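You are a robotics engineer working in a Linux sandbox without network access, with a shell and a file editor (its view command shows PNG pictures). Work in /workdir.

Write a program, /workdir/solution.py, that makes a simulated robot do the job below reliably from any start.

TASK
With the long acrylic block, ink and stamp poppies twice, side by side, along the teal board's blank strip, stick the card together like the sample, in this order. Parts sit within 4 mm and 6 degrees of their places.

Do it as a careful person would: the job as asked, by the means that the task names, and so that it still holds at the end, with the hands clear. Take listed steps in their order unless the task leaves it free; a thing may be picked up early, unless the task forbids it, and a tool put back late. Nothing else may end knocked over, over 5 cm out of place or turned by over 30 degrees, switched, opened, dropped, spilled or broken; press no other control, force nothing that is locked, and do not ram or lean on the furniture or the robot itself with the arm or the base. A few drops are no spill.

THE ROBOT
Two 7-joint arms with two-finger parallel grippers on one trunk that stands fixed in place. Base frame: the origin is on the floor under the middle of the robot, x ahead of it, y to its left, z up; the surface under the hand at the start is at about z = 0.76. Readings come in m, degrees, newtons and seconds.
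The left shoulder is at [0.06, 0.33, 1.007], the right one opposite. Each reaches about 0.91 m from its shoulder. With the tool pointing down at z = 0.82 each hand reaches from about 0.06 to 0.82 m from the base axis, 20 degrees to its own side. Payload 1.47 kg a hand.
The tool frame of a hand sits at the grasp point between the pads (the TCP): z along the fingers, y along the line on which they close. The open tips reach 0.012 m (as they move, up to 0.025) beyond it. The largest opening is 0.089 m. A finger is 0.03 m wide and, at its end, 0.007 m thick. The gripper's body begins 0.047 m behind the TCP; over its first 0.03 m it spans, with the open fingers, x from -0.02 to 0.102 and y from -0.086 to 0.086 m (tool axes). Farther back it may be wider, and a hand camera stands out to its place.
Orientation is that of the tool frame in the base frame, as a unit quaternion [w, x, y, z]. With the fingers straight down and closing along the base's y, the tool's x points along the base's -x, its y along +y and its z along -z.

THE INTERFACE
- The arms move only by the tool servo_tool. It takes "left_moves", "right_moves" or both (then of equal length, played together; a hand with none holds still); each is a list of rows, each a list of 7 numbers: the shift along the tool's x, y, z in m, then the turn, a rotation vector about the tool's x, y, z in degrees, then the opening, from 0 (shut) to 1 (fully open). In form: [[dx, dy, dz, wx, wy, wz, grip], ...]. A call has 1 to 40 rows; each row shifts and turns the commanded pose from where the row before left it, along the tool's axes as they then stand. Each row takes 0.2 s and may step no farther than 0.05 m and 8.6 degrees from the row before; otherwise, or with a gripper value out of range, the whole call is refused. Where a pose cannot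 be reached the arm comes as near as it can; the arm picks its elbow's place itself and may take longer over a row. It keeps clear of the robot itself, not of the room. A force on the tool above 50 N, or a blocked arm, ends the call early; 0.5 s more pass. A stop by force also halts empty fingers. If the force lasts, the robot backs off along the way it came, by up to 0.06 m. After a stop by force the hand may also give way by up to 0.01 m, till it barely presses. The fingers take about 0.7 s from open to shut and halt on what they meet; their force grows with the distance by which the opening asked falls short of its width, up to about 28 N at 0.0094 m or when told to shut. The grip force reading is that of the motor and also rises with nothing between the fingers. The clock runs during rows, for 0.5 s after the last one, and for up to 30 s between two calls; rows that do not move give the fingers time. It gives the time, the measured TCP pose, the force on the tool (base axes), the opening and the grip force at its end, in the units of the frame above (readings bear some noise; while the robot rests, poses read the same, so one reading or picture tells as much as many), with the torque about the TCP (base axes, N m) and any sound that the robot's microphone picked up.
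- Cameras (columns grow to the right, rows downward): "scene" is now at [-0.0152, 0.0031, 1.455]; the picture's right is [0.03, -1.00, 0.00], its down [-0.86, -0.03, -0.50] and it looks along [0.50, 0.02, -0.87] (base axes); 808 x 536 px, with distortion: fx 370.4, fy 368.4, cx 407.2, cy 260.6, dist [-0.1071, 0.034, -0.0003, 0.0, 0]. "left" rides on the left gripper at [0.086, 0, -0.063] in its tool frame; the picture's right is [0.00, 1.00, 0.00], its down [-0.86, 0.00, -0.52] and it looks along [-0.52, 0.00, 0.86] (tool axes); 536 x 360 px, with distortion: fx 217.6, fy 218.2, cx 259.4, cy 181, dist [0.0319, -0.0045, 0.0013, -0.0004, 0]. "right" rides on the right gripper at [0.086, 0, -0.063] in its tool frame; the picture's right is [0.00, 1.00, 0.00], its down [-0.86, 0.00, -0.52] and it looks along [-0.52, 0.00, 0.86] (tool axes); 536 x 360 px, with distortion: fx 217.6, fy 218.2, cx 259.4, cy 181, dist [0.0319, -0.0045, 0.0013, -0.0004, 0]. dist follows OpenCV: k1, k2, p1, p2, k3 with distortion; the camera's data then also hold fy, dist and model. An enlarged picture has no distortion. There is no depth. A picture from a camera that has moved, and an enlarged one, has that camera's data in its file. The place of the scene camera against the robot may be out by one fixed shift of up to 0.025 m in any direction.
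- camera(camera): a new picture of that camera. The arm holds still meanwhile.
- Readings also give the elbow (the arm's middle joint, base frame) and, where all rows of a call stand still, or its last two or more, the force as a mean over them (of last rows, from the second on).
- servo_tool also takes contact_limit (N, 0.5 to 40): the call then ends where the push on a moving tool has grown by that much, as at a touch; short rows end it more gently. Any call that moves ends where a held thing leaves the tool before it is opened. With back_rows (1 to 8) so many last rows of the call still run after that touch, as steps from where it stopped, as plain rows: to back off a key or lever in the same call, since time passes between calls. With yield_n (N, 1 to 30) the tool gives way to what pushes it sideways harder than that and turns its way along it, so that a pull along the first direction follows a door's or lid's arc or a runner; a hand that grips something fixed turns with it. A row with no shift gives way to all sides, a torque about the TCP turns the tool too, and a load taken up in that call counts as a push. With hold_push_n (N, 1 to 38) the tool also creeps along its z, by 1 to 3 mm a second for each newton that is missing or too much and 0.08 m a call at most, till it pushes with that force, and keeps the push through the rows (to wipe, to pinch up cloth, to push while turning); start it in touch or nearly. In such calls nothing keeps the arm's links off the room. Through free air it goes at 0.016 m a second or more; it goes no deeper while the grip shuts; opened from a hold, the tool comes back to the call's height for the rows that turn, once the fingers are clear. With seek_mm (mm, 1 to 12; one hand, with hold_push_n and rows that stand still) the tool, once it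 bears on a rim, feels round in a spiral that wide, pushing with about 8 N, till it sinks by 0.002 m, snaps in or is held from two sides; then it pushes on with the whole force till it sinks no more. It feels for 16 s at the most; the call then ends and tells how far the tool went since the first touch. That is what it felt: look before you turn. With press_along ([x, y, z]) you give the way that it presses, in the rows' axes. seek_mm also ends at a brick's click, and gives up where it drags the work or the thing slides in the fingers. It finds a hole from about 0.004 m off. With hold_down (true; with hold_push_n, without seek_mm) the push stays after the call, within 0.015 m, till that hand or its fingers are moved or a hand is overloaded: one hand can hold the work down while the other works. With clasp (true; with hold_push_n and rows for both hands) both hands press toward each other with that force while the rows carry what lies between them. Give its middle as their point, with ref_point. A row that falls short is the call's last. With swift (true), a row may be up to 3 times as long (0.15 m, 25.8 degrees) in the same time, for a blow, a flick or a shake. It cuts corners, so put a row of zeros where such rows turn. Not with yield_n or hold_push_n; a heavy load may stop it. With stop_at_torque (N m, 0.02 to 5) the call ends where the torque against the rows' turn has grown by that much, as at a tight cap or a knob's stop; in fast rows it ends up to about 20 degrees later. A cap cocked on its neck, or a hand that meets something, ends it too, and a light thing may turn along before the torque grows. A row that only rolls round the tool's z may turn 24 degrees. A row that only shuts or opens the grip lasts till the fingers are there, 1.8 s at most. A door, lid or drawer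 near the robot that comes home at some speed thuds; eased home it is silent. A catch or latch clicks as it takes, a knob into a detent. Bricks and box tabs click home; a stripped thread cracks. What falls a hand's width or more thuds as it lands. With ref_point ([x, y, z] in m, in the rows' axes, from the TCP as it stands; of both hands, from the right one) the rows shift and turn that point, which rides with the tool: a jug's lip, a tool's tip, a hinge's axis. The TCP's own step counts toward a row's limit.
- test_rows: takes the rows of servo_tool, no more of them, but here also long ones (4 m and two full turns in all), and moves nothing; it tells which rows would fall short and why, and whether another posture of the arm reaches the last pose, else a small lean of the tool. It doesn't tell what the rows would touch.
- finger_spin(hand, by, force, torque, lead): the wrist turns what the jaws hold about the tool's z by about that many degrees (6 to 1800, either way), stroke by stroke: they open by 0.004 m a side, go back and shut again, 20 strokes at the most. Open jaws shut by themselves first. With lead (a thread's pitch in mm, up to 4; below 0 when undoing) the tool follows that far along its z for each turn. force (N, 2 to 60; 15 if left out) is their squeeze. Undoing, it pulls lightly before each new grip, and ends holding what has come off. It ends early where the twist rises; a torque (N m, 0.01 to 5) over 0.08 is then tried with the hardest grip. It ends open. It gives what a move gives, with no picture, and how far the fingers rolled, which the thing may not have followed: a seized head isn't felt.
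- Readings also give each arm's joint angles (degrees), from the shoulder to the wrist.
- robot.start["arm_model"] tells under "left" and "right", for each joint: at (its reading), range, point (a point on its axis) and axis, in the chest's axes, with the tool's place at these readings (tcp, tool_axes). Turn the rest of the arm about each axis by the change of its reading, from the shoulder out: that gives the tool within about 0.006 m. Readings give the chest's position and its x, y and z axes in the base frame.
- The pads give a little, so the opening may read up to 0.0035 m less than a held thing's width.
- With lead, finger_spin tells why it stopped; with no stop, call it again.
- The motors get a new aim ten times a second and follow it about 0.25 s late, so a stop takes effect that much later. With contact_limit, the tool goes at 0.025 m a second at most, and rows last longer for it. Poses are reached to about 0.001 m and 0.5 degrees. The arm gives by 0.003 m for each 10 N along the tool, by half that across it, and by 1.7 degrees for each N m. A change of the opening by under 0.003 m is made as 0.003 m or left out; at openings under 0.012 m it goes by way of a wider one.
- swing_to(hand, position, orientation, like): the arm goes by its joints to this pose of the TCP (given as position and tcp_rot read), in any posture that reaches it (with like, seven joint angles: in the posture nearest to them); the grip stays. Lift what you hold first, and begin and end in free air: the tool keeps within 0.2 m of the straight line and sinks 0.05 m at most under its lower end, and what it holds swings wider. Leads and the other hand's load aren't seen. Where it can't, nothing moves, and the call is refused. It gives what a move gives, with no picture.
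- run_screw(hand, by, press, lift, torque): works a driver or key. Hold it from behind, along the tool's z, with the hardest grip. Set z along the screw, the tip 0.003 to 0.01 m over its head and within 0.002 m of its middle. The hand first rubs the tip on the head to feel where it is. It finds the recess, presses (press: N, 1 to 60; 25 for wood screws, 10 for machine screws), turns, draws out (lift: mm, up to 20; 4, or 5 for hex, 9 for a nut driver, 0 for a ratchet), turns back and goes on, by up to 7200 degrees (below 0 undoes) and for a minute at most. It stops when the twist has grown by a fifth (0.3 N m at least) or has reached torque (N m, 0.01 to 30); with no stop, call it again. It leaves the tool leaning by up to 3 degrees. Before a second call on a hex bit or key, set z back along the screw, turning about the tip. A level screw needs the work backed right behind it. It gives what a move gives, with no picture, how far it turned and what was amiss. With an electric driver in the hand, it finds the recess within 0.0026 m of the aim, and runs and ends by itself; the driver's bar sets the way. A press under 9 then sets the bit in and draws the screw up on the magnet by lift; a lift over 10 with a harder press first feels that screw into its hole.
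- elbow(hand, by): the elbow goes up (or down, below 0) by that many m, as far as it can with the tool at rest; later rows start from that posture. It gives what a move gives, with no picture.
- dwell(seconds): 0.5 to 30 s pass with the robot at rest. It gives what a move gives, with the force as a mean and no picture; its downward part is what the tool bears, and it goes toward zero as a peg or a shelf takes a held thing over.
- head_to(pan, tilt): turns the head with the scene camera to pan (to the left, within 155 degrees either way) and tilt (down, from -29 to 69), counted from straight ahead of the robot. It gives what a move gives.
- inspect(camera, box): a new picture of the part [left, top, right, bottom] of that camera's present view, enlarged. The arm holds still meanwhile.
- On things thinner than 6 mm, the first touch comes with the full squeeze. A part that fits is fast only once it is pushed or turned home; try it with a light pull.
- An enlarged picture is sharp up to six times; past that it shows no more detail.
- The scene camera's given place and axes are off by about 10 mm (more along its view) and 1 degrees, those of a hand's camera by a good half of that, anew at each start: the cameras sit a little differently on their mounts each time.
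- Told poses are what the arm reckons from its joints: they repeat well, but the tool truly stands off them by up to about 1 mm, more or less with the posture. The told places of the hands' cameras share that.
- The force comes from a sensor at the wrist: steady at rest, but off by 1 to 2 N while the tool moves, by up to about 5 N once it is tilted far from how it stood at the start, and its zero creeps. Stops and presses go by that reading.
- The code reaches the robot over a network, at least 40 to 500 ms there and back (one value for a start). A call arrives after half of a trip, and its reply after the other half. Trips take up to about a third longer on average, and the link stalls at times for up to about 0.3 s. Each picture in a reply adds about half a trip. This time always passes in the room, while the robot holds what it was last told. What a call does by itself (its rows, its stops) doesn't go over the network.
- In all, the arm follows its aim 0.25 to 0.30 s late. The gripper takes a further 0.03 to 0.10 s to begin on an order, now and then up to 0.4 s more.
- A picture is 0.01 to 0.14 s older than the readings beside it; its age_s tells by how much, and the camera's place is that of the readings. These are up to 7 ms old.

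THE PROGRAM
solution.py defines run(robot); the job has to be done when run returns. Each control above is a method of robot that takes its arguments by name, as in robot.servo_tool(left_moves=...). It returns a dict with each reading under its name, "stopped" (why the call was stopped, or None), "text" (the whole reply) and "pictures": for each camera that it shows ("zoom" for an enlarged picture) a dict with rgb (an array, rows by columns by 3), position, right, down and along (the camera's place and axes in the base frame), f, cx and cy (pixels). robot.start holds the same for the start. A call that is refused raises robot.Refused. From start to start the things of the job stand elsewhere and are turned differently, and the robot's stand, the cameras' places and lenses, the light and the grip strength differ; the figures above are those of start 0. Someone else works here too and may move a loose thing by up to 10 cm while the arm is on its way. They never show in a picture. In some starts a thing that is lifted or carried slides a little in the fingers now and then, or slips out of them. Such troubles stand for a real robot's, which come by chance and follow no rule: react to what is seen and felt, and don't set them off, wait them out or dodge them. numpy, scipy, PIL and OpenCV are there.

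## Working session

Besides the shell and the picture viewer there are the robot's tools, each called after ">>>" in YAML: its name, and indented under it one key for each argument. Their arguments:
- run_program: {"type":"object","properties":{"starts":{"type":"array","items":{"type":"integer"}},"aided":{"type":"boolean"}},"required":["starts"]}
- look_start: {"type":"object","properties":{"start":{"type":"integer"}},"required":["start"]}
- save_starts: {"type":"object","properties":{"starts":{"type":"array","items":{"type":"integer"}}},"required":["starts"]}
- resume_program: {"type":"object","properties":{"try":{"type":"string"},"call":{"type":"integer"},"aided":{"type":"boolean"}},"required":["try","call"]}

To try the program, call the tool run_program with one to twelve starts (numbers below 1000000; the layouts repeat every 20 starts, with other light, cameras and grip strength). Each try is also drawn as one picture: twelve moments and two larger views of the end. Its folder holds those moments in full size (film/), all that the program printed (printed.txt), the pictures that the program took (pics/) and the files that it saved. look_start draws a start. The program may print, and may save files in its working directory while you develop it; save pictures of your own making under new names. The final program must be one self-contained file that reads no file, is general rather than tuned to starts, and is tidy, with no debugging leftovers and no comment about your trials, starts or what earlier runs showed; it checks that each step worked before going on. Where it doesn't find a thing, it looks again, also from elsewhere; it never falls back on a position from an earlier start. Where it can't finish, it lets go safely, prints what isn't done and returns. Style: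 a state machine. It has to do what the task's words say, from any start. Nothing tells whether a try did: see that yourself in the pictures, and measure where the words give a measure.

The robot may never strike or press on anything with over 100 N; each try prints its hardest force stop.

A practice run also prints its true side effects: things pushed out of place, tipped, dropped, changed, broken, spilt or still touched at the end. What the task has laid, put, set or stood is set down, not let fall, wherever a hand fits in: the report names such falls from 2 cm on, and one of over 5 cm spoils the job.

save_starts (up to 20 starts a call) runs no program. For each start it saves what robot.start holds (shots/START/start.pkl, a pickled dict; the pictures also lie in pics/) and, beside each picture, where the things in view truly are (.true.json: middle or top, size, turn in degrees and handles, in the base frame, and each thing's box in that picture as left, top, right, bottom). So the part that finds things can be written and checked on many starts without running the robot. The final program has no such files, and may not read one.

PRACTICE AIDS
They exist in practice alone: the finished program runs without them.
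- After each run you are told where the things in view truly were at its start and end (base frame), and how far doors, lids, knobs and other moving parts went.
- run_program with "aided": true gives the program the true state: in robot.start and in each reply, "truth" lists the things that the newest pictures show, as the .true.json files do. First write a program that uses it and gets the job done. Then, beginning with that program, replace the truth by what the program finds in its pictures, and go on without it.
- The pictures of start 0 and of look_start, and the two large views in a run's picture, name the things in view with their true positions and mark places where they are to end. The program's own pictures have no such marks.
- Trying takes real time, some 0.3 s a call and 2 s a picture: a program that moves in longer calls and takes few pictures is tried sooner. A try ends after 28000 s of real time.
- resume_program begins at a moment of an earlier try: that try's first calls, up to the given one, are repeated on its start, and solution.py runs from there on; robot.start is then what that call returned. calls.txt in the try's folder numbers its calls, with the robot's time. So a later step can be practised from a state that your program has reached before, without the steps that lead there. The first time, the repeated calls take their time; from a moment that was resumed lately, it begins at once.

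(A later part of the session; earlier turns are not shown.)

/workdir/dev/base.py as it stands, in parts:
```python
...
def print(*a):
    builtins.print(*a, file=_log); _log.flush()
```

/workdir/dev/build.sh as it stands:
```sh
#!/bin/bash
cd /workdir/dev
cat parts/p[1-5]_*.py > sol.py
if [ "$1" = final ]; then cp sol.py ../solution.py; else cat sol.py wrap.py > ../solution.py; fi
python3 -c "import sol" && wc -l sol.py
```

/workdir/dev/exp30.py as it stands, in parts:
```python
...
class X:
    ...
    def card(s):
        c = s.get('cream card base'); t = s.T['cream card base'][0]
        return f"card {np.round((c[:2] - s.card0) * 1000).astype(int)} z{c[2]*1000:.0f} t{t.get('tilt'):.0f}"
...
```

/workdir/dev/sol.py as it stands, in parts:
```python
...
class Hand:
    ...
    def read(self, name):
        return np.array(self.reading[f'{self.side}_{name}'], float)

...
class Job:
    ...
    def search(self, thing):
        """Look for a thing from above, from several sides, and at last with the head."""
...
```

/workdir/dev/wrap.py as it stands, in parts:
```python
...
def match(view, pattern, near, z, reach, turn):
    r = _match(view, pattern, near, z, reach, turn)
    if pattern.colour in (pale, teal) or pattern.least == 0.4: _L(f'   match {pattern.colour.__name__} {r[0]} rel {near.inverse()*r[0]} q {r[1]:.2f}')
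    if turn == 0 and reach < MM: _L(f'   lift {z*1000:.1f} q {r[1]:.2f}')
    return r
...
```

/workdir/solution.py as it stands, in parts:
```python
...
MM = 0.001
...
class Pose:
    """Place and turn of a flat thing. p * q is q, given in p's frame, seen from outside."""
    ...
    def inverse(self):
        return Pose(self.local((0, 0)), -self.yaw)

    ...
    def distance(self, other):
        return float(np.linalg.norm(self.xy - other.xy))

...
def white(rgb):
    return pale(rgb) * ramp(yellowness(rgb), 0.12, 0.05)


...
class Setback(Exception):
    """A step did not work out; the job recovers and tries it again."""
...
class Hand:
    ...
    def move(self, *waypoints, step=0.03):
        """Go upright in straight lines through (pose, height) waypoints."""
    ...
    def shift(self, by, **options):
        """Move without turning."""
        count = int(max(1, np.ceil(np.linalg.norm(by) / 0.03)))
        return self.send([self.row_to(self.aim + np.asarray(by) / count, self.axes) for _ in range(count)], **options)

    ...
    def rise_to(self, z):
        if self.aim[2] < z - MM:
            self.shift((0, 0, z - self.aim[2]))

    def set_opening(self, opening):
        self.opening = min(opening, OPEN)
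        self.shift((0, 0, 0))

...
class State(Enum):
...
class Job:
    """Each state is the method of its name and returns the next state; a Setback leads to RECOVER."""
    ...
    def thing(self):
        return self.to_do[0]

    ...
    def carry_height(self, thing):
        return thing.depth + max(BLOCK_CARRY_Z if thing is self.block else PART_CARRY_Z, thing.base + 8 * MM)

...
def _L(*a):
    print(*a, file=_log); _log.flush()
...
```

```bash
cd /workdir; for d in runs/04[4-9]* runs/05[0-5]*; do echo "== $(basename $d) $(ls $d | tr '\n' ' ')"; [ -f $d/exp.txt ] && cut -c1-170 $d/exp.txt | head -8; [ -f $d/log.txt ] && grep -E "SETBACK|DROP" $d/log.txt | cut -c1-70 | uniq -c | head -6; done | head -120
```

```text
== 044_start12 cal.pkl calls.txt film.png log.txt printed.txt solution.py 
      3    SETBACK find the red poppy's centre is not seen clearly
      1    SETBACK find stopped in row 4 (left hand): the force on the tool pa
      5    SETBACK find the red poppy's centre is not seen clearly
== 045_start12 calls.txt exp.txt film.png printed.txt solution.py 
extra 0.25 F 0.5 0.4 [ 0.1 -0.9  2. ] hand [-0.1  4.   0.1] poppy [0 1 0 0] card [0 0 0 0]
extra 0.25 F 1.0 0.6 [-0.1 -0.2  0.3] hand [-0.8 -3.2 -0.2] poppy [-1 -1  0  0] card [-1  0  0  0]
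extra 0.5 F 0.7 0.4 [-0.2 -1.4  2.4] hand [0.1 3.6 0. ] poppy [0 1 0 0] card [0 0 0 0]
extra 0.5 F 1.0 0.8 [0.4 1.3 3.2] hand [-0.1 -3.5 -0.3] poppy [ 1 -1  0  0] card [1 0 0 0]
extra 0.75 F 0.7 2.8 [ 0.  -1.7  3. ] hand [ 0.4  3.7 -0.1] poppy [0 1 0 0] card [0 0 0 0]
extra 0.75 F 0.8 2.0 [0.  3.3 4.9] hand [-0.2 -2.2  0. ] poppy [-1 -1  0  0] card [-1  0  0  0]
extra 1.0 F 0.7 2.7 [-0.1 -2.   2.8] hand [ 0.2  3.9 -0.1] poppy [1 1 0 0] card [0 0 0 0]
extra 1.0 F 0.7 2.8 [-0.1  2.2  3.7] hand [ 0.  -3.5 -0.2] poppy [ 0 -1  0  0] card [0 0 0 0]
== 046_start12 calls.txt exp.txt film.png printed.txt solution.py 
[('red paper poppy', [0.254, 0.042, 0.774], -78.0, ['name', 'centre', 'size', 'yaw', 'tilt', 'foot_top_z']), ('orange paper poppy', [0.256, 0.009, 0.774], -91.0, ['name',
orange paper at [256   9 774 -91] down True [255.3 -14.8 800.3] [ 0.2 -0.2  0. ]
   0 [255.4 -13.8 800.3] [ 0.1 -0.1 -0.4] [0 0 0 0] [1 0 0 0]
   1 [255.2 -11.6 800.3] [ 0.  -0.1 -0.1] [0 0 0 0] [1 0 0 0]
   2 [256.2 -10.6 800.5] [ 0.2  0.  -0.2] [0 0 0 0] [1 0 0 0]
   3 [255.8  -8.5 800.5] [ 0.2 -0.1  0. ] [0 0 0 0] [1 0 0 0]
   4 [255.8  -7.5 800.5] [ 0.3  0.1 -0.4] [0 0 0 0] [1 0 0 0]
   5 [255.6  -5.7 800.4] [ 0.1  0.  -0.2] [0 0 0 0] [1 0 0 0]
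== 047_start12 calls.txt exp.txt film.png printed.txt solution.py 
orange paper at [256   9 774 -91] down True [250.3 -13.7 800.4] [0.4 0.  0.6]
   0 [251.1 -11.3 800.3] [0.  0.  0.1] [0 0 0 0] [1 0 0 0]
   1 [251.  -10.6 800.5] [ 0.2  0.1 -0.1] [0 0 0 0] [1 0 0 0]
   2 [250.6  -8.2 800.3] [ 0.1  0.1 -0.1] [0 0 0 0] [1 0 0 0]
   3 [250.7  -7.5 800.3] [ 0.   0.2 -0.3] [0 0 0 0] [1 0 0 0]
   4 [250.7  -5.5 800.5] [-0.1  0.  -0.1] [0 0 0 0] [1 0 0 0]
   5 [250.3  -4.4 800.2] [ 0.1  0.  -0.2] [0 0 0 0] [1 0 0 0]
  after [0 0 0 0] [1 0 0 0]
== 048_start12 calls.txt exp.txt film.png printed.txt solution.py 
orange paper at [256   9 774 -91] down False [258.5 -20.5 798.6] [0. 0. 0.]
   0 [257.9 -18.5 798.6] [0. 0. 0.] [0 0 0 0] [0 0 0 0]
   1 [257.9 -18.3 799. ] [-0.2 -1.8 -0.1] [0 0 0 0] [0 0 0 0]
   2 [257.8 -15.7 798.6] [ 0.  -0.1  0. ] [0 3 0 1] [0 0 0 0]
   3 [257.7 -14.5 798.7] [ 0.1  0.  -0.1] [0 4 0 1] [0 0 0 0]
   4 [258.6 -12.5 798.7] [ 0.1 -0.2  0.2] [0 6 0 1] [0 0 0 0]
   5 [258.6 -11.6 798.7] [-0.1 -0.1  0.2] [0 7 0 1] [0 0 0 0]
  after [0 7 0 1] [0 0 0 0]
== 049_start12 calls.txt exp.txt film.png printed.txt solution.py 
OPENING 0 0.0 22.6
OPENING 3 0.0041 0.2
OPENING 12 0.012 0.1
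0 CLING [309  61 779 -89   4] [295  61 777 -90   4] [ 0.  -0.1  0. ] 
   after 3 s [309  61 779 -89   4]
   opened 15 [308  61 779 -88   4] [294  61 777 -89   4]
   opened 24 [307  62 775 -87   1] [293  62 773 -88   1]
   rocked [307  63 775 -87   1] [293  62 773 -88   1]
== 050_start12 calls.txt exp.txt film.png printed.txt solution.py 
[256  62 774 -90   0] [254  86 774 -90   0]
press 3 1  [2.4, 2.5, 2.4, 2.5, 2.6, 3.3, 0.4]  [254  86 774 -90   0]
   side [0.2, 0.2, 0.1, 0.1, 0.1, 0.1, 0.8, 1.1, 3.0, 2.9, 2.8, 5.1] moved [-1 -1  0  0  0] card [295  60 772 -90   0]
press 4 1  [2.8, 2.9, 5.8, 0.7]  [254  85 774 -90   0]
   side [0.3, 0.3, 0.2, 1.9, 2.6, 3.7] moved [-1  0  0  0  0] card [295  60 772 -90   0]
press 5 1  [2.6, 4.6, 4.5, 4.6, 4.6, 3.9, 6.7, 0.7]  [254  85 774 -90   0]
   side [0.0, 0.2, 0.1, 1.1, 1.5, 2.9, 2.9, 2.9, 5.9] moved [0 0 0 0 0] card [295  60 772 -90   0]
press 6 1  [2.6, 5.5, 5.4, 6.5, 0.3]  [254  85 774 -90   0]
== 051_start12 calls.txt exp.txt film.png printed.txt solution.py 
light 1 CLING [-0.5  0.2  3.1]  [256   9 777 -91   2] [295  60 774 -90   2]
   wipe [[-1.0, 2.6], [-1.7, 2.9], [-1.6, 2.8], [-1.8, 3.1]] [256   9 774 -91   0] [295  60 772 -90   0]
light 13 CLING [-0.3  1.   2.5]  [256   9 777 -91   2] [295  60 774 -90   2]
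   wipe [[-1.5, 2.6], [-1.7, 3.1], [-1.6, 2.9], [-1.9, 3.2]] [256   9 774 -91   0] [295  60 772 -90   0]
light 14 CLING [-0.4  0.5  2.3]  [254  42 778 -78   2] [295  60 774 -90   2]
   wipe [[-0.1, 2.8], [-1.8, 2.8], [-1.7, 3.2], [-1.8, 3.1]] [254  42 774 -78   0] [295  60 772 -90   0]
light 23 CLING [0.1 0.  2.3]  [256   9 777 -91   2] [294  60 774 -90   2]
   wipe [[-1.0, 2.6], [-1.4, 2.9], [-1.3, 2.7], [-2.7, 2.5]] [256   9 774 -91   0] [295  60 772 -90   0]
== 052_start12 cal.pkl calls.txt film.png log.txt printed.txt solution.py 
      9    SETBACK find the red poppy's centre is not seen clearly
== 053_start12 cal.pkl calls.txt film.png log.txt printed.txt solution.py 
== 054_start12 calls.txt exp.txt film.png printed.txt solution.py 
slow [-0.1, -0.2, 1.8]  held 0.8 d 0 y 90
None
9+wipe [-1.6, 2.6]  held 0.3 d 0 y 90 stopped in row 1 (left hand): the force on the tool changed by as much as was asked; the commanded pose now lies on the row's line, 
9+wipe [2.4, 4.3]  held 0.9 d 0 y 90 
9+wipe [-1.3, 2.7]  held 0.5 d 0 y 90 
9+wipe [1.8, 2.8]  held 1.2 d 0 y 90 
9+wipe [-0.9, 2.7]  held 0.8 d 0 y 90 
9+wipe [2.1, 3.4]  held 0.6 d 0 y 90 
== 055_start12 calls.txt exp.txt film.png printed.txt solution.py 
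flat slow F [2.3, 3.0, 2.5, 2.4, 2.2, 3.1, 3.0, 2.9] clings [(11, 0, [256, 9, 776, -91, 1]), (27, 0, [256, 9, 777, -91, 1])] end [254  42 774 -78   0] [256   9 774 -91   
y15 slow F [5.0, 4.8, 4.6, 4.2, 4.7, 7.0, 8.4, 5.9] clings [] end [256 107 774 -90   0] [257 -14 774 -93   1] [296  64 772 -90   0]
```

```bash
cd /workdir; for s in 8 9 10; do echo == $s; grep -n -m1 -B12 -A26 "SETBACK pick" runs/043_start$s/log.txt | grep -E "true|touch|open|SETBACK|held|PICK|LAID" | cut -c1-150; done; diff <(sed -n '/def pick/,/return self.use_for/p' runs/043_start9/solution.py) <(sed -n '/def pick/,/return self.use_for/p' dev/sol.py)
```

```text
== 8
95-   LAID strip pressed False err (11.9,-0.4,0.1) gap 1000.0
96-PICK strip call 83 t 129.8 cpu 13
98-      true blank strip: (358, 59, 774, -89, 0)
99-   touch True at [370.7, 59.3, 794.3] tip 774.7 low 787.4 F [0.5, -0.4, 1.6]
100:   SETBACK pick the fingers landed on something at the strip
== 9
119-   LAID strip pressed False err (-39.1,0.0,0.0) gap 1000.0
120-PICK strip call 93 t 129.3 cpu 21
122-      true blank strip: (309, 160, 774, -91, 0)
123-   touch True at [271.6, 158.8, 794.4] tip 774.7 low 787.4 F [-0.3, -0.3, 0.9]
124:   SETBACK pick the fingers landed on something at the strip
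== 10
136-   touch False at [325.8, -39.2, 801.6] tip 775.7 low 801.4 F [0.0, 0.2, 0.1]
137-      true red dotted border: (320, -41, 774, -93, 0)
138-   open 13.0 gap 12.8 gf 0.0 at [325.7, -39.3, 801.6] F [0.0, 0.6, 0.1]
143-   LAID lower border pressed False err (-4.3,-0.3,-3.0) gap 0.2
144-PICK lower border call 135 t 172.1 cpu 11
146-      true red dotted border: (320, -40, 774, -93, 0)
147-   touch True at [317.2, -99.3, 801.1] tip 775.1 low 792.5 F [0.0, 0.1, 0.3]
148:   SETBACK pick the fingers landed on something at the lower border
172-   LAID lower border pressed False err (-4.1,-0.2,-2.9) gap 0.2
173-PICK lower border call 154 t 196.1 cpu 16
10d9
<         depth, least = (16 * MM, 12 * MM) if thing is self.block else (GRIP_DEPTH, MM)
13,14c12,13
<         if hand.touch(top - depth):
<             if hand.position[2] + swing > top - least:
---
>         if hand.touch(top - thing.bite):
>             if hand.position[2] + swing > top - (12 * MM if thing is self.block else MM):
```

```bash
cd /workdir; grep -n -m2 -B8 -A4 "SETBACK pick the fingers missed" runs/043_start9/log.txt | grep -E "true|touch|open|SETBACK|held|PICK|LAID|settle" | cut -c1-150; grep -n "def _\|Job\.\w* =" runs/043_start9/solution.py | tail -8; grep -c . runs/044_start12/log.txt;  grep -E -A7 "^PICK" runs/040_start4/log.txt | grep -E "PICK|touch|open" | cut -c1-130 | head -30
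```

```text
167-PICK strip call 123 t 182.9 cpu 36
168-   settle off [0.3, -0.0, -0.4] yaw 0.1 n 128 j7 137.3
169-   touch False at [387.3, -13.2, 795.4] tip 775.7 low 795.2 F [0.0, 0.0, 0.1]
170-   open 53.0 gap 53.2 gf 1.5 at [386.8, -13.0, 795.4] F [-0.8, 0.3, 0.5]
171:   SETBACK pick the fingers missed the strip
173-      true red dotted border: (366, -12, 780, -91, 0)
215-   LAID strip pressed False err (80.5,-183.6,-0.1) gap 1000.0
216-PICK strip call 154 t 235.9 cpu 53
217-   settle off [-0.0, 0.1, 0.3] yaw -0.1 n 156 j7 -42.6
218-   touch True at [388.2, -30.5, 791.0] tip 771.3 low 787.4 F [-0.6, 0.0, 1.1]
219-   open 53.0 gap 53.6 gf 0.9 at [388.3, -30.5, 794.2] F [0.4, 0.0, 2.5]
220:   SETBACK pick the fingers missed the strip
1343:def _p(h, force, seconds, rocking=False):
1358:def _final(job, robot):
1380:def _f(j):
1386:Job.find = _f
1392:    def _c(j):
1394:    Job.calibrate = _c
1400:    def _a(j, p):
1405:    Job.aim_for = _a
2416
PICK acrylic block call 62 t 98.1 cpu 8
   touch False at [491.0, -258.1, 786.1] tip 773.0 low 786.0 F [-0.2, 0.0, 0.3]
   open 0.0 gap 59.1 gf 24.6 at [491.0, -258.6, 786.4] F [-0.6, -0.6, 0.2]
PICK acrylic block call 120 t 180.1 cpu 16
   touch False at [490.0, -259.3, 785.9] tip 772.7 low 786.0 F [0.2, 0.3, -0.1]
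   open 0.0 gap 59.1 gf 24.5 at [489.7, -259.1, 786.3] F [-1.1, -0.5, 0.0]
PICK acrylic block call 173 t 262.1 cpu 27
   touch False at [419.6, -263.7, 797.8] tip 784.7 low 798.6 F [0.4, -0.3, -0.1]
   open 0.0 gap 59.7 gf 24.7 at [419.7, -263.8, 798.1] F [-0.3, -0.7, 0.0]
PICK strip call 334 t 478.7 cpu 55
   touch False at [288.6, -61.4, 795.6] tip 776.0 low 795.2 F [-0.2, 0.0, -0.4]
   open 53.0 gap 57.1 gf 11.7 at [288.1, -61.5, 795.5] F [-0.8, -0.1, 0.5]
PICK lower border call 402 t 570.7 cpu 59
   touch False at [364.5, -60.7, 798.3] tip 772.3 low 798.7 F [0.1, 0.1, 0.3]
   open 6.0 gap 9.9 gf 17.2 at [365.1, -61.0, 798.7] F [-1.5, -0.5, 0.3]
```

```bash
cd /workdir/dev; cat > droptest.py <<'E'

# ======== drop test
_cal = Job.calibrate
def _c(j):
    r = _cal(j); j.to_do.pop(0); j.prints = 2; j.strip.pattern.colour = lambda rgb: white(rgb)
    j.rng = np.random.default_rng(SEED + int(j.right.card.xy[0] * 1e6)); j.dropped = set(); return r
Job.calibrate = _c
_carry = Job.carry
def _k(j, thing, pose):
    if thing.name in j.dropped or thing is j.block or not DROP(thing): return _carry(j, thing, pose)
    j.dropped.add(thing.name); hand, z = thing.hand, j.carry_height(thing); hand.rise_to(z)
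    way = [hand.pose]; move = hand.move
    hand.move = lambda *w, **k: way.extend(p for p, _ in w); _carry(j, thing, pose); del hand.move
    s = np.r_[0, np.cumsum([a.distance(b) for a, b in zip(way, way[1:])])]; u = j.rng.uniform(0.0, 1.0) * s[-1]
    at = Pose([np.interp(u, s, [p.xy[k] for p in way]) for k in (0, 1)], np.interp(u, s, [p.yaw for p in way]))
    hand.move(*[(p, z) for p, t in zip(way, s) if t < u], (at, z)); o = hand.opening
    hand.set_opening(thing.width + 6 * MM); hand.shift((0, 0, 0.012)); hand.set_opening(o)
    _L(f'DROP {thing.name} at {hand.card.inverse() * at * thing.held}')
    raise Setback('dropped')
Job.carry = _k
_fin = Job.finish
def _finish(j):
    if j.to_do:
        t = j.thing; _L(f'RESULT {t.name} FAILED picks {t.picks} nudges {t.nudges} at {t.hand.card.inverse() * t.pose} base {t.base*1000:.1f}'); t.held = None
        j.to_do = [p for p in j.to_do[1:] if p.beneath is not t]; j.setbacks = 0; t.hand.rise_to(0.86)
        if j.to_do: j.run_on = True; return State.FIND
    return _fin(j)
Job.finish = _finish
_next = Job.next
def _n(j):
    t = j.thing; _L(f'RESULT {t.name} ok picks {t.picks} nudges {t.nudges} err {(t.hand.card * t.place).inverse() * t.pose}'); return _next(j)
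Job.next = _n
E
./build.sh; (echo 'SEED = 1; DROP = lambda t: True'; cat droptest.py) >> ../solution.py; python3 -c "
import sys; sys.path.insert(0,'/workdir'); import solution"
```

```text
1369 sol.py
```

>>> run_program:
  starts: [3,5,7]
  aided: true

```text
start 3: the program ran to its end; ended at 2232 s after 1278 calls; force stops 0; side effects: none; picture: runs/071_start3/film.png
truly, at the start (base frame, m): long acrylic block middle [0.694, -0.15, 0.772], turned -21.0 degrees; blank strip middle [0.437, -0.012, 0.78], turned -90.0 degrees; red dotted border middle [0.515, -0.012, 0.78], turned -90.0 degrees; red dotted border middle [0.557, -0.012, 0.78], turned -90.0 degrees; green banner middle [0.553, 0.32, 0.78], turned -90.0 degrees; red paper poppy middle [0.493, 0.358, 0.78], turned -90.0 degrees; orange paper poppy middle [0.493, 0.286, 0.78], turned -90.0 degrees; black poppy centre middle [0.429, 0.358, 0.781], turned -90.0 degrees; black poppy centre middle [0.429, 0.286, 0.781], turned -90.0 degrees; sample card easel middle [0.554, 0.16, 0.831], turned -90.0 degrees; cream card base middle [0.445, 0.16, 0.772], turned -90.0 degrees; black ink pad middle [0.511, -0.225, 0.769], turned -3.0 degrees; teal layout board middle [0.485, 0.16, 0.769], turned -90.0 degrees; dragonfly cling stamp middle [0.796, 0.348, 0.767], turned -79.0 degrees; poppy stamp case lid middle [0.849, 0.4, 0.777], turned to -0.0 degrees (shut 0.0, open 184.0); poppy stamp case middle [0.848, 0.403, 0.77], turned -79.0 degrees
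truly, at the end (base frame, m): long acrylic block middle [0.694, -0.15, 0.772], turned -21.0 degrees; blank strip middle [0.479, 0.036, 0.777], turned -96.0 degrees; red dotted border middle [0.422, 0.157, 0.775], turned -90.0 degrees; red dotted border middle [0.487, -0.012, 0.779], turned -90.0 degrees; green banner middle [0.442, 0.192, 0.775], turned -89.0 degrees; red paper poppy middle [0.462, 0.329, 0.772], turned -93.0 degrees; orange paper poppy middle [0.403, 0.106, 0.775], turned -89.0 degrees; black poppy centre middle [0.428, 0.357, 0.781], turned -90.0 degrees; black poppy centre middle [0.406, 0.107, 0.779], turned -90.0 degrees; stamp cleaner spray trigger middle [0.648, -0.52, 0.94], turned to -0.0 degrees (shut 0.0, open 20.0); stamp cleaner spray middle [0.675, -0.535, 0.872], turned -30.0 degrees; black ink pad middle [0.511, -0.225, 0.769], turned -3.0 degrees
truly, parts that move: poppy stamp case lid turns from 0 (shut) to 184 (open) degrees: -0 at the start, -0 to -0 on the way, -0 at the end; stamp cleaner spray trigger turns from 0 (shut) to 20 (open) degrees: -0 at the start, -0 to -0 on the way, -0 at the end
lay: dropped
pick: the fingers missed the strip
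pick: the fingers missed the strip
pick: the fingers missed the strip
pick: the fingers missed the strip
find: the strip is not seen clearly
find: the strip is not seen clearly
pick: the fingers missed the strip
find: the strip is not seen clearly
lay: dropped
pick: the fingers landed on something at the lower border
pick: stopped in row 1 (right hand): the held thing left the tool; the commanded pose is now the measured one
pick: stopped in row 1 (right hand): the held thing left the tool; the commanded pose is now the measured one
pick: stopped in row 1 (right hand): the held thing left the tool; the commanded pose is now the measured one
pick: stopped in row 1 (right hand): the held thing left the tool; the commanded pose is now the measured one
lay: dropped
pick: the fingers missed the upper border
pick: the fingers landed on something at the upper border
pick: the fingers landed on something at the upper border
pick: the fingers missed the upper border
pick: the fingers landed on something at the upper border
pick: the fingers landed on something at the upper border
pick: the fingers landed on something at the upper border
lay: dropped
pick: the fingers missed the orange poppy
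pick: the fingers landed on something at the orange poppy
lay: dropped
pick: the fingers missed the red poppy
pick: the fingers missed the red poppy
pick: the fingers missed the red poppy
pick: stopped in row 1 (left hand): the held thing left the tool; the commanded pose is now the measured one
pick: the fingers missed the red poppy
pick: stopped in row 1 (left hand): the held thing left the tool; the commanded pose is now the measured one
pick: the fingers missed the red poppy
lay: dropped
pick: the fingers landed on something at the banner
pick: the fingers landed on something at the banner
pick: the fingers landed on something at the banner
pick: the fingers landed on something at the banner
pick: the fingers landed on something at the banner
pick: the fingers landed on something at the banner
pick: the fingers landed on something at the banner
lay: dropped
Not done: the strip is not stuck on; the upper border is not stuck on; the red poppy is not stuck on; the banner is not stuck on; the red poppy's centre is not stuck on.

start 5: the program ran to its end; ended at 1683 s after 1136 calls; force stops 0; side effects: none; picture: runs/071_start5/film.png
truly, at the start (base frame, m): long acrylic block middle [0.677, -0.235, 0.772], turned 105.0 degrees; blank strip middle [0.437, -0.062, 0.78], turned -90.0 degrees; red dotted border middle [0.515, -0.062, 0.78], turned -90.0 degrees; red dotted border middle [0.557, -0.062, 0.78], turned -90.0 degrees; green banner middle [0.553, 0.27, 0.78], turned -90.0 degrees; red paper poppy middle [0.493, 0.308, 0.78], turned -90.0 degrees; orange paper poppy middle [0.493, 0.236, 0.78], turned -90.0 degrees; black poppy centre middle [0.429, 0.308, 0.781], turned -90.0 degrees; black poppy centre middle [0.429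, 0.236, 0.781], turned -90.0 degrees; sample card easel middle [0.554, 0.11, 0.831], turned -90.0 degrees; cream card base middle [0.445, 0.11, 0.772], turned -90.0 degrees; teal layout board middle [0.485, 0.11, 0.769], turned -90.0 degrees; black ink pad middle [0.525, -0.235, 0.769], turned -10.0 degrees; poppy field cling stamp middle [0.677, -0.235, 0.762], turned -75.0 degrees
truly, at the end (base frame, m): long acrylic block middle [0.677, -0.235, 0.772], turned 105.0 degrees; blank strip middle [0.46, 0.112, 0.774], turned -90.0 degrees; red dotted border middle [0.426, 0.11, 0.774], turned -90.0 degrees; red dotted border middle [0.495, 0.113, 0.774], turned -90.0 degrees; green banner middle [0.476, 0.222, 0.772], turned -89.0 degrees; red paper poppy middle [0.439, 0.09, 0.776], turned -90.0 degrees; orange paper poppy middle [0.466, 0.087, 0.776], turned -94.0 degrees; black poppy centre middle [0.431, 0.308, 0.781], turned -90.0 degrees; black poppy centre middle [0.431, 0.236, 0.781], turned -90.0 degrees; stamp cleaner spray trigger middle [0.648, -0.57, 0.94], turned to -0.0 degrees (shut 0.0, open 20.0); stamp cleaner spray middle [0.675, -0.585, 0.872], turned -30.0 degrees; black ink pad middle [0.525, -0.235, 0.769], turned -10.0 degrees
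truly, parts that move: stamp cleaner spray trigger turns from 0 (shut) to 20 (open) degrees: -0 at the start, -0 to -0 on the way, -0 at the end; poppy stamp case lid turns from 0 (shut) to 184 (open) degrees: -0 at the start, -0 to -0 on the way, -0 at the end
lay: dropped
pick: the fingers missed the strip
pick: the fingers missed the strip
pick: the fingers missed the strip
pick: the fingers missed the strip
find: the strip is not seen clearly
find: the strip is not seen clearly
find: the strip is not seen clearly
pick: the fingers missed the strip
lay: dropped
lay: dropped
lay: dropped
pick: the fingers landed on something at the orange poppy
pick: the fingers landed on something at the orange poppy
pick: the fingers landed on something at the orange poppy
pick: the fingers missed the orange poppy
pick: the fingers landed on something at the orange poppy
pick: the fingers landed on something at the orange poppy
pick: the fingers landed on something at the orange poppy
lay: dropped
pick: the fingers landed on something at the red poppy
pick: the fingers landed on something at the red poppy
pick: the fingers landed on something at the red poppy
pick: the fingers landed on something at the red poppy
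pick: the fingers landed on something at the red poppy
pick: the fingers landed on something at the red poppy
pick: the fingers landed on something at the red poppy
lay: dropped
pick: the fingers missed the banner
recover: stopped in row 2 (left hand): the held thing left the tool; the commanded pose is now the measured one
pick: stopped in row 1 (left hand): the held thing left the tool; the commanded pose is now the measured one
pick: the fingers missed the banner
pick: stopped in row 1 (left hand): the held thing left the tool; the commanded pose is now the measured one
pick: stopped in row 1 (left hand): the held thing left the tool; the commanded pose is now the measured one
pick: the fingers missed the banner
pick: stopped in row 1 (left hand): the held thing left the tool; the commanded pose is now the measured one
Not done: the strip is not stuck on; the orange poppy is not stuck on; the red poppy is not stuck on; the banner is not stuck on; the orange poppy's centre is not stuck on; the red poppy's centre is not stuck on.

start 7: the program ran to its end; ended at 1523 s after 978 calls; force stops 0; side effects: none; picture: runs/071_start7/film.png
truly, at the start (base frame, m): long acrylic block middle [0.592, -0.325, 0.772], turned 92.0 degrees; blank strip middle [0.337, -0.112, 0.78], turned -90.0 degrees; red dotted border middle [0.415, -0.112, 0.78], turned -90.0 degrees; red dotted border middle [0.457, -0.112, 0.78], turned -90.0 degrees; green banner middle [0.453, 0.22, 0.78], turned -90.0 degrees; red paper poppy middle [0.393, 0.258, 0.78], turned -90.0 degrees; orange paper poppy middle [0.393, 0.186, 0.78], turned -90.0 degrees; black poppy centre middle [0.329, 0.258, 0.781], turned -90.0 degrees; black poppy centre middle [0.329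, 0.186, 0.781], turned -90.0 degrees; sample card easel middle [0.454, 0.06, 0.831], turned -90.0 degrees; teal layout board middle [0.385, 0.06, 0.769], turned -90.0 degrees; cream card base middle [0.345, 0.06, 0.772], turned -90.0 degrees; grid paper middle [0.686, 0.098, 0.763], its own corners [[0.547, 0.314, 0.763], [0.546, -0.118, 0.763], [0.825, -0.119, 0.763], [0.826, 0.313, 0.763]], 100% lying open; folded white card base middle [0.704, 0.122, 0.764], its own corners [[0.653, 0.192, 0.765], [0.653, 0.052, 0.765], [0.653, 0.052, 0.764], [0.653, 0.192, 0.764]], 52% lying open; poppy stamp case lid middle [0.749, 0.3, 0.777], turned to -0.0 degrees (shut 0.0, open 184.0); black ink pad middle [0.408, -0.281, 0.769], turned -5.0 degrees
truly, at the end (base frame, m): long acrylic block middle [0.592, -0.325, 0.772], turned 92.0 degrees; blank strip middle [0.357, -0.049, 0.779], turned -86.0 degrees; red dotted border middle [0.396, -0.113, 0.772], turned -91.0 degrees; red dotted border middle [0.387, 0.056, 0.774], turned -90.0 degrees; green banner middle [0.3, 0.092, 0.774], turned -90.0 degrees; red paper poppy middle [0.358, 0.069, 0.774], turned -90.0 degrees; orange paper poppy middle [0.357, 0.044, 0.774], turned -90.0 degrees; black poppy centre middle [0.325, 0.258, 0.781], turned -90.0 degrees; black poppy centre middle [0.325, 0.186, 0.781], turned -90.0 degrees; stamp cleaner spray trigger middle [0.548, -0.62, 0.94], turned to -0.0 degrees (shut 0.0, open 20.0); stamp cleaner spray middle [0.575, -0.635, 0.872], turned -30.0 degrees; black ink pad middle [0.408, -0.281, 0.769], turned -5.0 degrees; stamp scrub pad middle [0.595, -0.5, 0.767], turned -93.0 degrees; plate of the stamping platform middle [0.626, 0.62, 0.775], turned to -0.2 degrees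 (shut 0.0, open 108.0); butterfly cling stamp middle [0.63, 0.62, 0.77], turned 90.0 degrees; poppy field cling stamp middle [0.592, -0.325, 0.762], turned -88.0 degrees
truly, parts that move: poppy stamp case lid turns from 0 (shut) to 184 (open) degrees: -0 at the start, -0 to -0 on the way, -0 at the end; plate of the stamping platform turns from 0 (shut) to 108 (open) degrees: -0.2 at the start, -0.2 to -0.2 on the way, -0.2 at the end; stamp cleaner spray trigger turns from 0 (shut) to 20 (open) degrees: -0 at the start, -0 to -0 on the way, -0 at the end
lay: dropped
pick: the fingers missed the strip
pick: the fingers missed the strip
pick: the fingers missed the strip
pick: the fingers missed the strip
pick: the fingers missed the strip
pick: the fingers missed the strip
pick: the fingers missed the strip
lay: dropped
pick: the fingers landed on something at the lower border
pick: the fingers landed on something at the lower border
pick: the fingers landed on something at the lower border
pick: the fingers landed on something at the lower border
pick: the fingers landed on something at the lower border
pick: the fingers landed on something at the lower border
pick: the fingers landed on something at the lower border
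lay: dropped
lay: dropped
pick: the fingers landed on something at the orange poppy
pick: the fingers landed on something at the orange poppy
pick: the fingers landed on something at the orange poppy
pick: the fingers landed on something at the orange poppy
pick: the fingers landed on something at the orange poppy
pick: the fingers landed on something at the orange poppy
pick: the fingers landed on something at the orange poppy
lay: dropped
pick: the fingers landed on something at the red poppy
pick: the fingers landed on something at the red poppy
pick: the fingers landed on something at the red poppy
pick: the fingers landed on something at the red poppy
pick: the fingers landed on something at the red poppy
pick: the fingers landed on something at the red poppy
pick: the fingers landed on something at the red poppy
lay: dropped
Not done: the strip is not stuck on; the lower border is not stuck on; the orange poppy is not stuck on; the red poppy is not stuck on; the orange poppy's centre is not stuck on; the red poppy's centre is not stuck on.
```

```bash
cd /workdir; cat > dev/drops.sh <<'E'
#!/bin/bash
for d in /workdir/runs/$1_start*; do echo "== $(basename $d)"; grep -E "^DROP|^RESULT|SETBACK|^FINAL|CLING" $d/log.txt | grep -v "lay dropped" | sed 's/   SETBACK /  ! /' | cut -c1-190 | uniq -c | sed 's/^ *1 //; s/^ *//'; done
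E
chmod +x dev/drops.sh; dev/drops.sh 071
```

```text
== 071_start3
DROP strip at (18.3,-124.5,0.0)
4   ! pick the fingers missed the strip
2   ! find the strip is not seen clearly
! pick the fingers missed the strip
! find the strip is not seen clearly
RESULT strip FAILED picks 6 nudges 0 at (89.6,-171.9,-0.1) base 775.0
DROP lower border at (17.8,-51.2,0.0)
! pick the fingers landed on something at the lower border
4   ! pick stopped in row 1 (right hand): the held thing left the tool; the commanded pose is now the measured one
RESULT lower border ok picks 7 nudges 0 err (0.1,-1.0,0.2)
DROP upper border at (34.6,-171.6,-0.4)
! pick the fingers missed the upper border
2   ! pick the fingers landed on something at the upper border
! pick the fingers missed the upper border
3   ! pick the fingers landed on something at the upper border
RESULT upper border FAILED picks 8 nudges 0 at (41.9,-172.1,-0.2) base 775.0
DROP orange poppy at (17.4,78.1,-0.5)
! pick the fingers missed the orange poppy
! pick the fingers landed on something at the orange poppy
RESULT orange poppy ok picks 4 nudges 0 err (0.3,-0.5,1.0)
DROP red poppy at (17.1,172.6,-0.7)
3   ! pick the fingers missed the red poppy
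! pick stopped in row 1 (left hand): the held thing left the tool; the commanded pose is now the measured one
! pick the fingers missed the red poppy
! pick stopped in row 1 (left hand): the held thing left the tool; the commanded pose is now the measured one
! pick the fingers missed the red poppy
RESULT red poppy FAILED picks 8 nudges 0 at (20.2,169.4,-3.1) base 771.0
DROP banner at (-1.3,32.0,0.0)
7   ! pick the fingers landed on something at the banner
RESULT banner FAILED picks 8 nudges 0 at (-0.5,32.7,0.7) base 772.6
DROP orange poppy's centre at (-34.8,-52.0,0.0)
RESULT orange poppy's centre ok picks 1 nudges 0 err (1.6,-1.6,-0.4)
FINAL card [0.442, 0.159, 0.773] -90.0 | blastr 23,-123,-6,z5 | redbor 0,-2,0,z3 | redbor -3,-171,0,z7 | greban 40,1,1,z3 | redpop 60,191,-3,z0 | orapop 1,-1,1,z3 | blacen 26,219,0,z9 | blac
== 071_start5
DROP strip at (18.6,-60.3,0.1)
4   ! pick the fingers missed the strip
3   ! find the strip is not seen clearly
! pick the fingers missed the strip
RESULT strip FAILED picks 7 nudges 0 at (90.5,-171.0,-0.0) base 772.6
DROP lower border at (18.6,-100.1,0.0)
RESULT lower border ok picks 2 nudges 6 err (0.1,-1.4,0.4)
DROP upper border at (18.6,-115.0,-0.3)
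RESULT upper border ok picks 2 nudges 0 err (1.4,1.3,-0.4)
DROP orange poppy at (19.0,-23.7,-0.2)
3   ! pick the fingers landed on something at the orange poppy
! pick the fingers missed the orange poppy
3   ! pick the fingers landed on something at the orange poppy
RESULT orange poppy FAILED picks 8 nudges 0 at (19.9,-22.5,-3.1) base 775.0
DROP red poppy at (-6.8,-21.0,0.0)
7   ! pick the fingers landed on something at the red poppy
RESULT red poppy FAILED picks 8 nudges 0 at (-7.8,-20.5,-0.1) base 775.0
DROP banner at (18.6,110.3,0.3)
! pick the fingers missed the banner
! recover stopped in row 2 (left hand): the held thing left the tool; the commanded pose is now the measured one
! pick stopped in row 1 (left hand): the held thing left the tool; the commanded pose is now the measured one
! pick the fingers missed the banner
2   ! pick stopped in row 1 (left hand): the held thing left the tool; the commanded pose is now the measured one
! pick the fingers missed the banner
! pick stopped in row 1 (left hand): the held thing left the tool; the commanded pose is now the measured one
RESULT banner FAILED picks 8 nudges 0 at (28.8,111.2,0.8) base 771.0
FINAL card [0.446, 0.11, 0.772] -90.0 | blastr 1,2,0,z2 | redbor 0,0,0,z2 | redbor 1,3,0,z2 | greban 70,80,1,z0 | redpop 33,1,0,z4 | orapop 60,29,-4,z4 | blacen 25,219,0,z9 | blacen 25,147,0
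== 071_start7
DROP strip at (17.2,-104.5,-0.2)
7   ! pick the fingers missed the strip
RESULT strip FAILED picks 8 nudges 0 at (87.1,-167.9,-0.8) base 775.0
DROP lower border at (38.5,-172.4,0.9)
7   ! pick the fingers landed on something at the lower border
RESULT lower border FAILED picks 8 nudges 0 at (39.7,-173.0,3.0) base 775.0
DROP upper border at (17.2,-21.8,-0.1)
RESULT upper border ok picks 2 nudges 6 err (0.1,-3.3,-0.9)
DROP orange poppy at (17.2,-15.9,-0.0)
7   ! pick the fingers landed on something at the orange poppy
RESULT orange poppy FAILED picks 8 nudges 0 at (17.2,-15.0,0.2) base 772.6
DROP red poppy at (17.6,10.8,-0.0)
7   ! pick the fingers landed on something at the red poppy
RESULT red poppy FAILED picks 8 nudges 0 at (17.3,8.8,0.5) base 771.0
DROP banner at (17.0,68.4,0.0)
RESULT banner ok picks 2 nudges 0 err (0.2,0.3,0.1)
FINAL card [0.34, 0.059, 0.772] -90.0 | blastr 3,-108,4,z7 | redbor 8,-172,-1,z0 | redbor -1,-3,0,z2 | greban -0,1,0,z2 | redpop 58,31,0,z2 | orapop 57,37,0,z2 | blacen 25,220,0,z9 | blacen 
```

```bash
cd /workdir; python3 - <<'E'
import glob,re
for f in sorted(glob.glob('runs/071*/log.txt')):
    t=open(f).read(); print('==',f); true={}
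    seen={}
    for blk in re.split(r'\n(?=[A-Z])',t):
        for m in re.finditer(r'true (.*?): (\(.*?\))',blk): last=(m[1],m[2]); true[m[1]]=m[2]
        m=re.match(r"PICK (.*?) call",blk)
        if not m: continue
        n=m[1]; seen[n]=seen.get(n,0)+1
        if seen[n]==1 or n=='strip' or (seen[n]>3 and 'landed' in blk): continue
        to=re.search(r'touch (\w+) at \[(.*?)\] tip (\S+) low (\S+) F (.*)',blk); op=re.search(r'open (\S+) gap (\S+) gf (\S+) at \[(.*?)\] F (.*)',blk); sb=re.search(r'SETBACK pick (.*)',blk)
        key={'lower border':'red dotted border','upper border':'red dotted border','banner':'green banner','red poppy':'red paper poppy','orange poppy':'orange paper poppy'}.get(n)
        print(n[:9],seen[n],true.get(key),'|',to and (to[1][0],to[3],to[5]),'|',op and (op[2],op[3],op[4].split(',')[2],op[5]),'|',sb[1][-30:] if sb and 'left the' not in sb[1] else 'LEFT' if sb else 'ok')
E
```

```text
== runs/071_start3/log.txt
lower bor 2 (463, 109, 779, -89, 4) | ('T', '776.7', '[-0.2, 0.3, 0.5]') | None |  something at the lower border
lower bor 3 (467, 109, 781, -84, 11) | ('T', '776.5', '[0.4, 0.2, 0.7]') | ('10.0', '18.9', ' 803.6', '[0.0, -0.5, 2.4]') | LEFT
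lower bor 4 (467, 108, 778, -86, 4) | ('T', '776.7', '[0.0, 0.1, 0.5]') | None | LEFT
lower bor 5 (466, 108, 778, -88, 4) | ('T', '776.3', '[-0.2, 0.1, 0.5]') | None | LEFT
lower bor 6 (473, 108, 778, -88, 5) | ('T', '778.6', '[-0.3, 0.1, 0.7]') | None | LEFT
lower bor 7 (556, -12, 780, -90, 0) | ('F', '775.5', '[-0.2, -0.3, 0.0]') | ('10.0', '18.5', ' 801.5', '[0.4, -0.4, 0.0]') | ok
upper bor 2 (485, -13, 779, -90, 7) | ('T', '780.0', '[0.0, 0.4, 1.1]') | ('6.0', '0.1', ' 805.9', '[-0.1, 0.2, 0.1]') | ingers missed the upper border
upper bor 3 (485, -12, 779, -90, 8) | ('T', '779.8', '[0.1, -0.5, 0.8]') | None |  something at the upper border
upper bor 5 (488, -13, 777, -91, 10) | ('T', '779.4', '[-0.1, -0.3, 0.6]') | ('5.6', '0.0', ' 805.2', '[0.0, -0.1, -0.4]') | ingers missed the upper border
upper bor 9 (486, -11, 779, -90, 7) | None | None | ok
orange po 2 (462, 237, 773, -92, 4) | ('T', '772.7', '[-0.2, 0.3, 0.6]') | ('19.6', '0.1', ' 800.5', '[0.7, 1.6, 4.3]') | ingers missed the orange poppy
orange po 3 (462, 237, 773, -92, 4) | ('T', '772.7', '[-0.2, 0.5, 1.1]') | None |  something at the orange poppy
orange po 4 (463, 236, 788, -91, 5) | ('T', '772.7', '[-0.6, -0.7, 1.0]') | ('23.6', '18.2', ' 798.6', '[1.1, 0.5, 0.5]') | ok
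red poppy 2 (460, 333, 772, -91, 0) | ('T', '771.1', '[-0.3, 0.2, 1.3]') | ('20.0', '0.2', ' 799.3', '[0.0, 0.2, 3.5]') | e fingers missed the red poppy
red poppy 3 (460, 333, 772, -91, 0) | ('T', '771.0', '[-0.3, 0.3, 1.3]') | ('20.0', '0.8', ' 799.2', '[-1.7, 0.5, 5.5]') | e fingers missed the red poppy
red poppy 4 (460, 333, 772, -91, 0) | ('T', '771.2', '[-0.2, -0.2, 1.0]') | ('20.0', '0.2', ' 799.1', '[0.8, 0.9, 4.4]') | e fingers missed the red poppy
red poppy 5 (463, 330, 772, -93, 0) | ('T', '771.2', '[-0.5, 0.0, 1.1]') | None | LEFT
red poppy 6 (463, 330, 772, -93, 0) | ('T', '771.1', '[-0.5, 0.0, 0.9]') | ('20.4', '0.6', ' 799.2', '[0.1, 2.5, 4.3]') | e fingers missed the red poppy
red poppy 7 (463, 329, 772, -93, 0) | ('T', '771.2', '[-0.4, 0.4, 1.0]') | None | LEFT
red poppy 8 (463, 329, 772, -93, 0) | ('T', '771.1', '[-0.1, -0.1, 0.7]') | ('20.0', '0.9', ' 799.2', '[-0.4, 2.2, 4.3]') | e fingers missed the red poppy
red poppy 9 (463, 329, 772, -93, 0) | None | None | ok
banner 2 (443, 192, 774, -90, 0) | ('T', '774.9', '[-0.3, 0.1, 0.8]') | None | ded on something at the banner
banner 3 (442, 192, 774, -90, 0) | ('T', '774.9', '[-0.3, 0.2, 1.2]') | None | ded on something at the banner
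banner 9 (442, 192, 775, -90, 1) | None | None | ok
== runs/071_start5/log.txt
lower bor 2 (557, -62, 780, -90, 0) | ('T', '772.5', '[-0.4, -0.3, 0.3]') | ('9.9', '18.1', ' 798.6', '[-0.2, -0.3, -0.2]') | ok
upper bor 2 (464, -6, 791, -90, 2) | ('T', '771.5', '[-1.6, 0.2, 1.2]') | ('9.9', '18.3', ' 798.1', '[-0.1, -0.2, 0.1]') | ok
orange po 2 (465, 87, 776, -93, 0) | ('T', '775.1', '[-0.1, -0.1, -0.2]') | None |  something at the orange poppy
orange po 3 (465, 87, 776, -93, 0) | ('T', '775.2', '[0.2, 0.3, 0.6]') | None |  something at the orange poppy
orange po 5 (466, 87, 776, -93, 0) | ('T', '775.0', '[-0.4, 0.0, 1.1]') | ('19.5', '0.0', ' 803.2', '[-1.4, 0.6, 3.2]') | ingers missed the orange poppy
orange po 9 (466, 87, 776, -93, 0) | None | None | ok
red poppy 2 (438, 90, 776, -90, 0) | ('T', '777.4', '[-0.3, 0.0, 1.0]') | None |  on something at the red poppy
red poppy 3 (438, 90, 776, -90, 0) | ('T', '777.2', '[-0.3, 0.2, 1.1]') | None |  on something at the red poppy
red poppy 9 (438, 90, 776, -90, 0) | None | None | ok
banner 2 (468, 222, 772, -89, 0) | ('T', '771.2', '[-0.1, 0.2, 1.0]') | ('12.2', '0.1', ' 799.3', '[-1.1, 0.7, 3.6]') | the fingers missed the banner
banner 3 (469, 222, 772, -90, 0) | ('T', '771.1', '[-0.4, -0.2, 0.4]') | ('19.8', '17.4', ' 797.4', '[-0.2, 0.3, 0.3]') | LEFT
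banner 4 (469, 222, 772, -90, 0) | ('T', '771.2', '[-0.1, 0.0, 0.6]') | ('15.4', '0.1', ' 799.3', '[-1.4, 0.1, 4.8]') | the fingers missed the banner
banner 5 (474, 221, 772, -89, 0) | ('T', '771.2', '[-0.3, 0.2, 0.7]') | None | LEFT
banner 6 (475, 221, 772, -89, 0) | ('T', '771.1', '[-0.3, -0.1, 0.9]') | ('19.8', '17.6', ' 797.4', '[-0.6, 0.4, 0.3]') | LEFT
banner 7 (475, 221, 772, -89, 0) | ('T', '771.0', '[0.1, 0.6, 1.2]') | ('16.0', '0.3', ' 799.2', '[-2.6, 1.0, 4.9]') | the fingers missed the banner
banner 8 (476, 222, 772, -89, 0) | ('T', '771.1', '[0.0, 0.2, 1.0]') | ('19.8', '18.3', ' 797.3', '[0.1, -0.3, 0.7]') | LEFT
== runs/071_start7/log.txt
lower bor 2 (384, -113, 776, -89, 13) | ('T', '778.6', '[-0.2, -0.1, 1.0]') | None |  something at the lower border
lower bor 3 (384, -113, 776, -89, 13) | ('T', '778.5', '[0.1, -0.1, 0.7]') | None |  something at the lower border
lower bor 9 (385, -114, 777, -87, 11) | None | None | ok
upper bor 2 (362, 37, 791, -89, 3) | ('T', '775.5', '[0.4, 0.1, 0.4]') | ('10.0', '17.6', ' 801.6', '[-0.3, -0.2, -0.3]') | ok
orange po 2 (358, 45, 774, -90, 0) | ('T', '777.7', '[0.4, 0.3, 1.7]') | None |  something at the orange poppy
orange po 3 (358, 45, 774, -90, 0) | ('T', '776.8', '[0.1, 0.1, 0.3]') | None |  something at the orange poppy
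orange po 9 (359, 45, 774, -90, 0) | None | None | ok
red poppy 2 (359, 70, 774, -90, 0) | ('T', '775.4', '[-0.4, 0.1, 0.4]') | None |  on something at the red poppy
red poppy 3 (358, 69, 774, -90, 0) | ('T', '775.1', '[0.2, 0.5, 0.9]') | None |  on something at the red poppy
red poppy 9 (359, 69, 774, -90, 0) | None | None | ok
banner 2 (356, 128, 788, -90, 0) | ('T', '773.1', '[-0.2, 0.3, 1.1]') | ('20.0', '15.7', ' 799.2', '[0.6, 1.2, -0.2]') | ok
```

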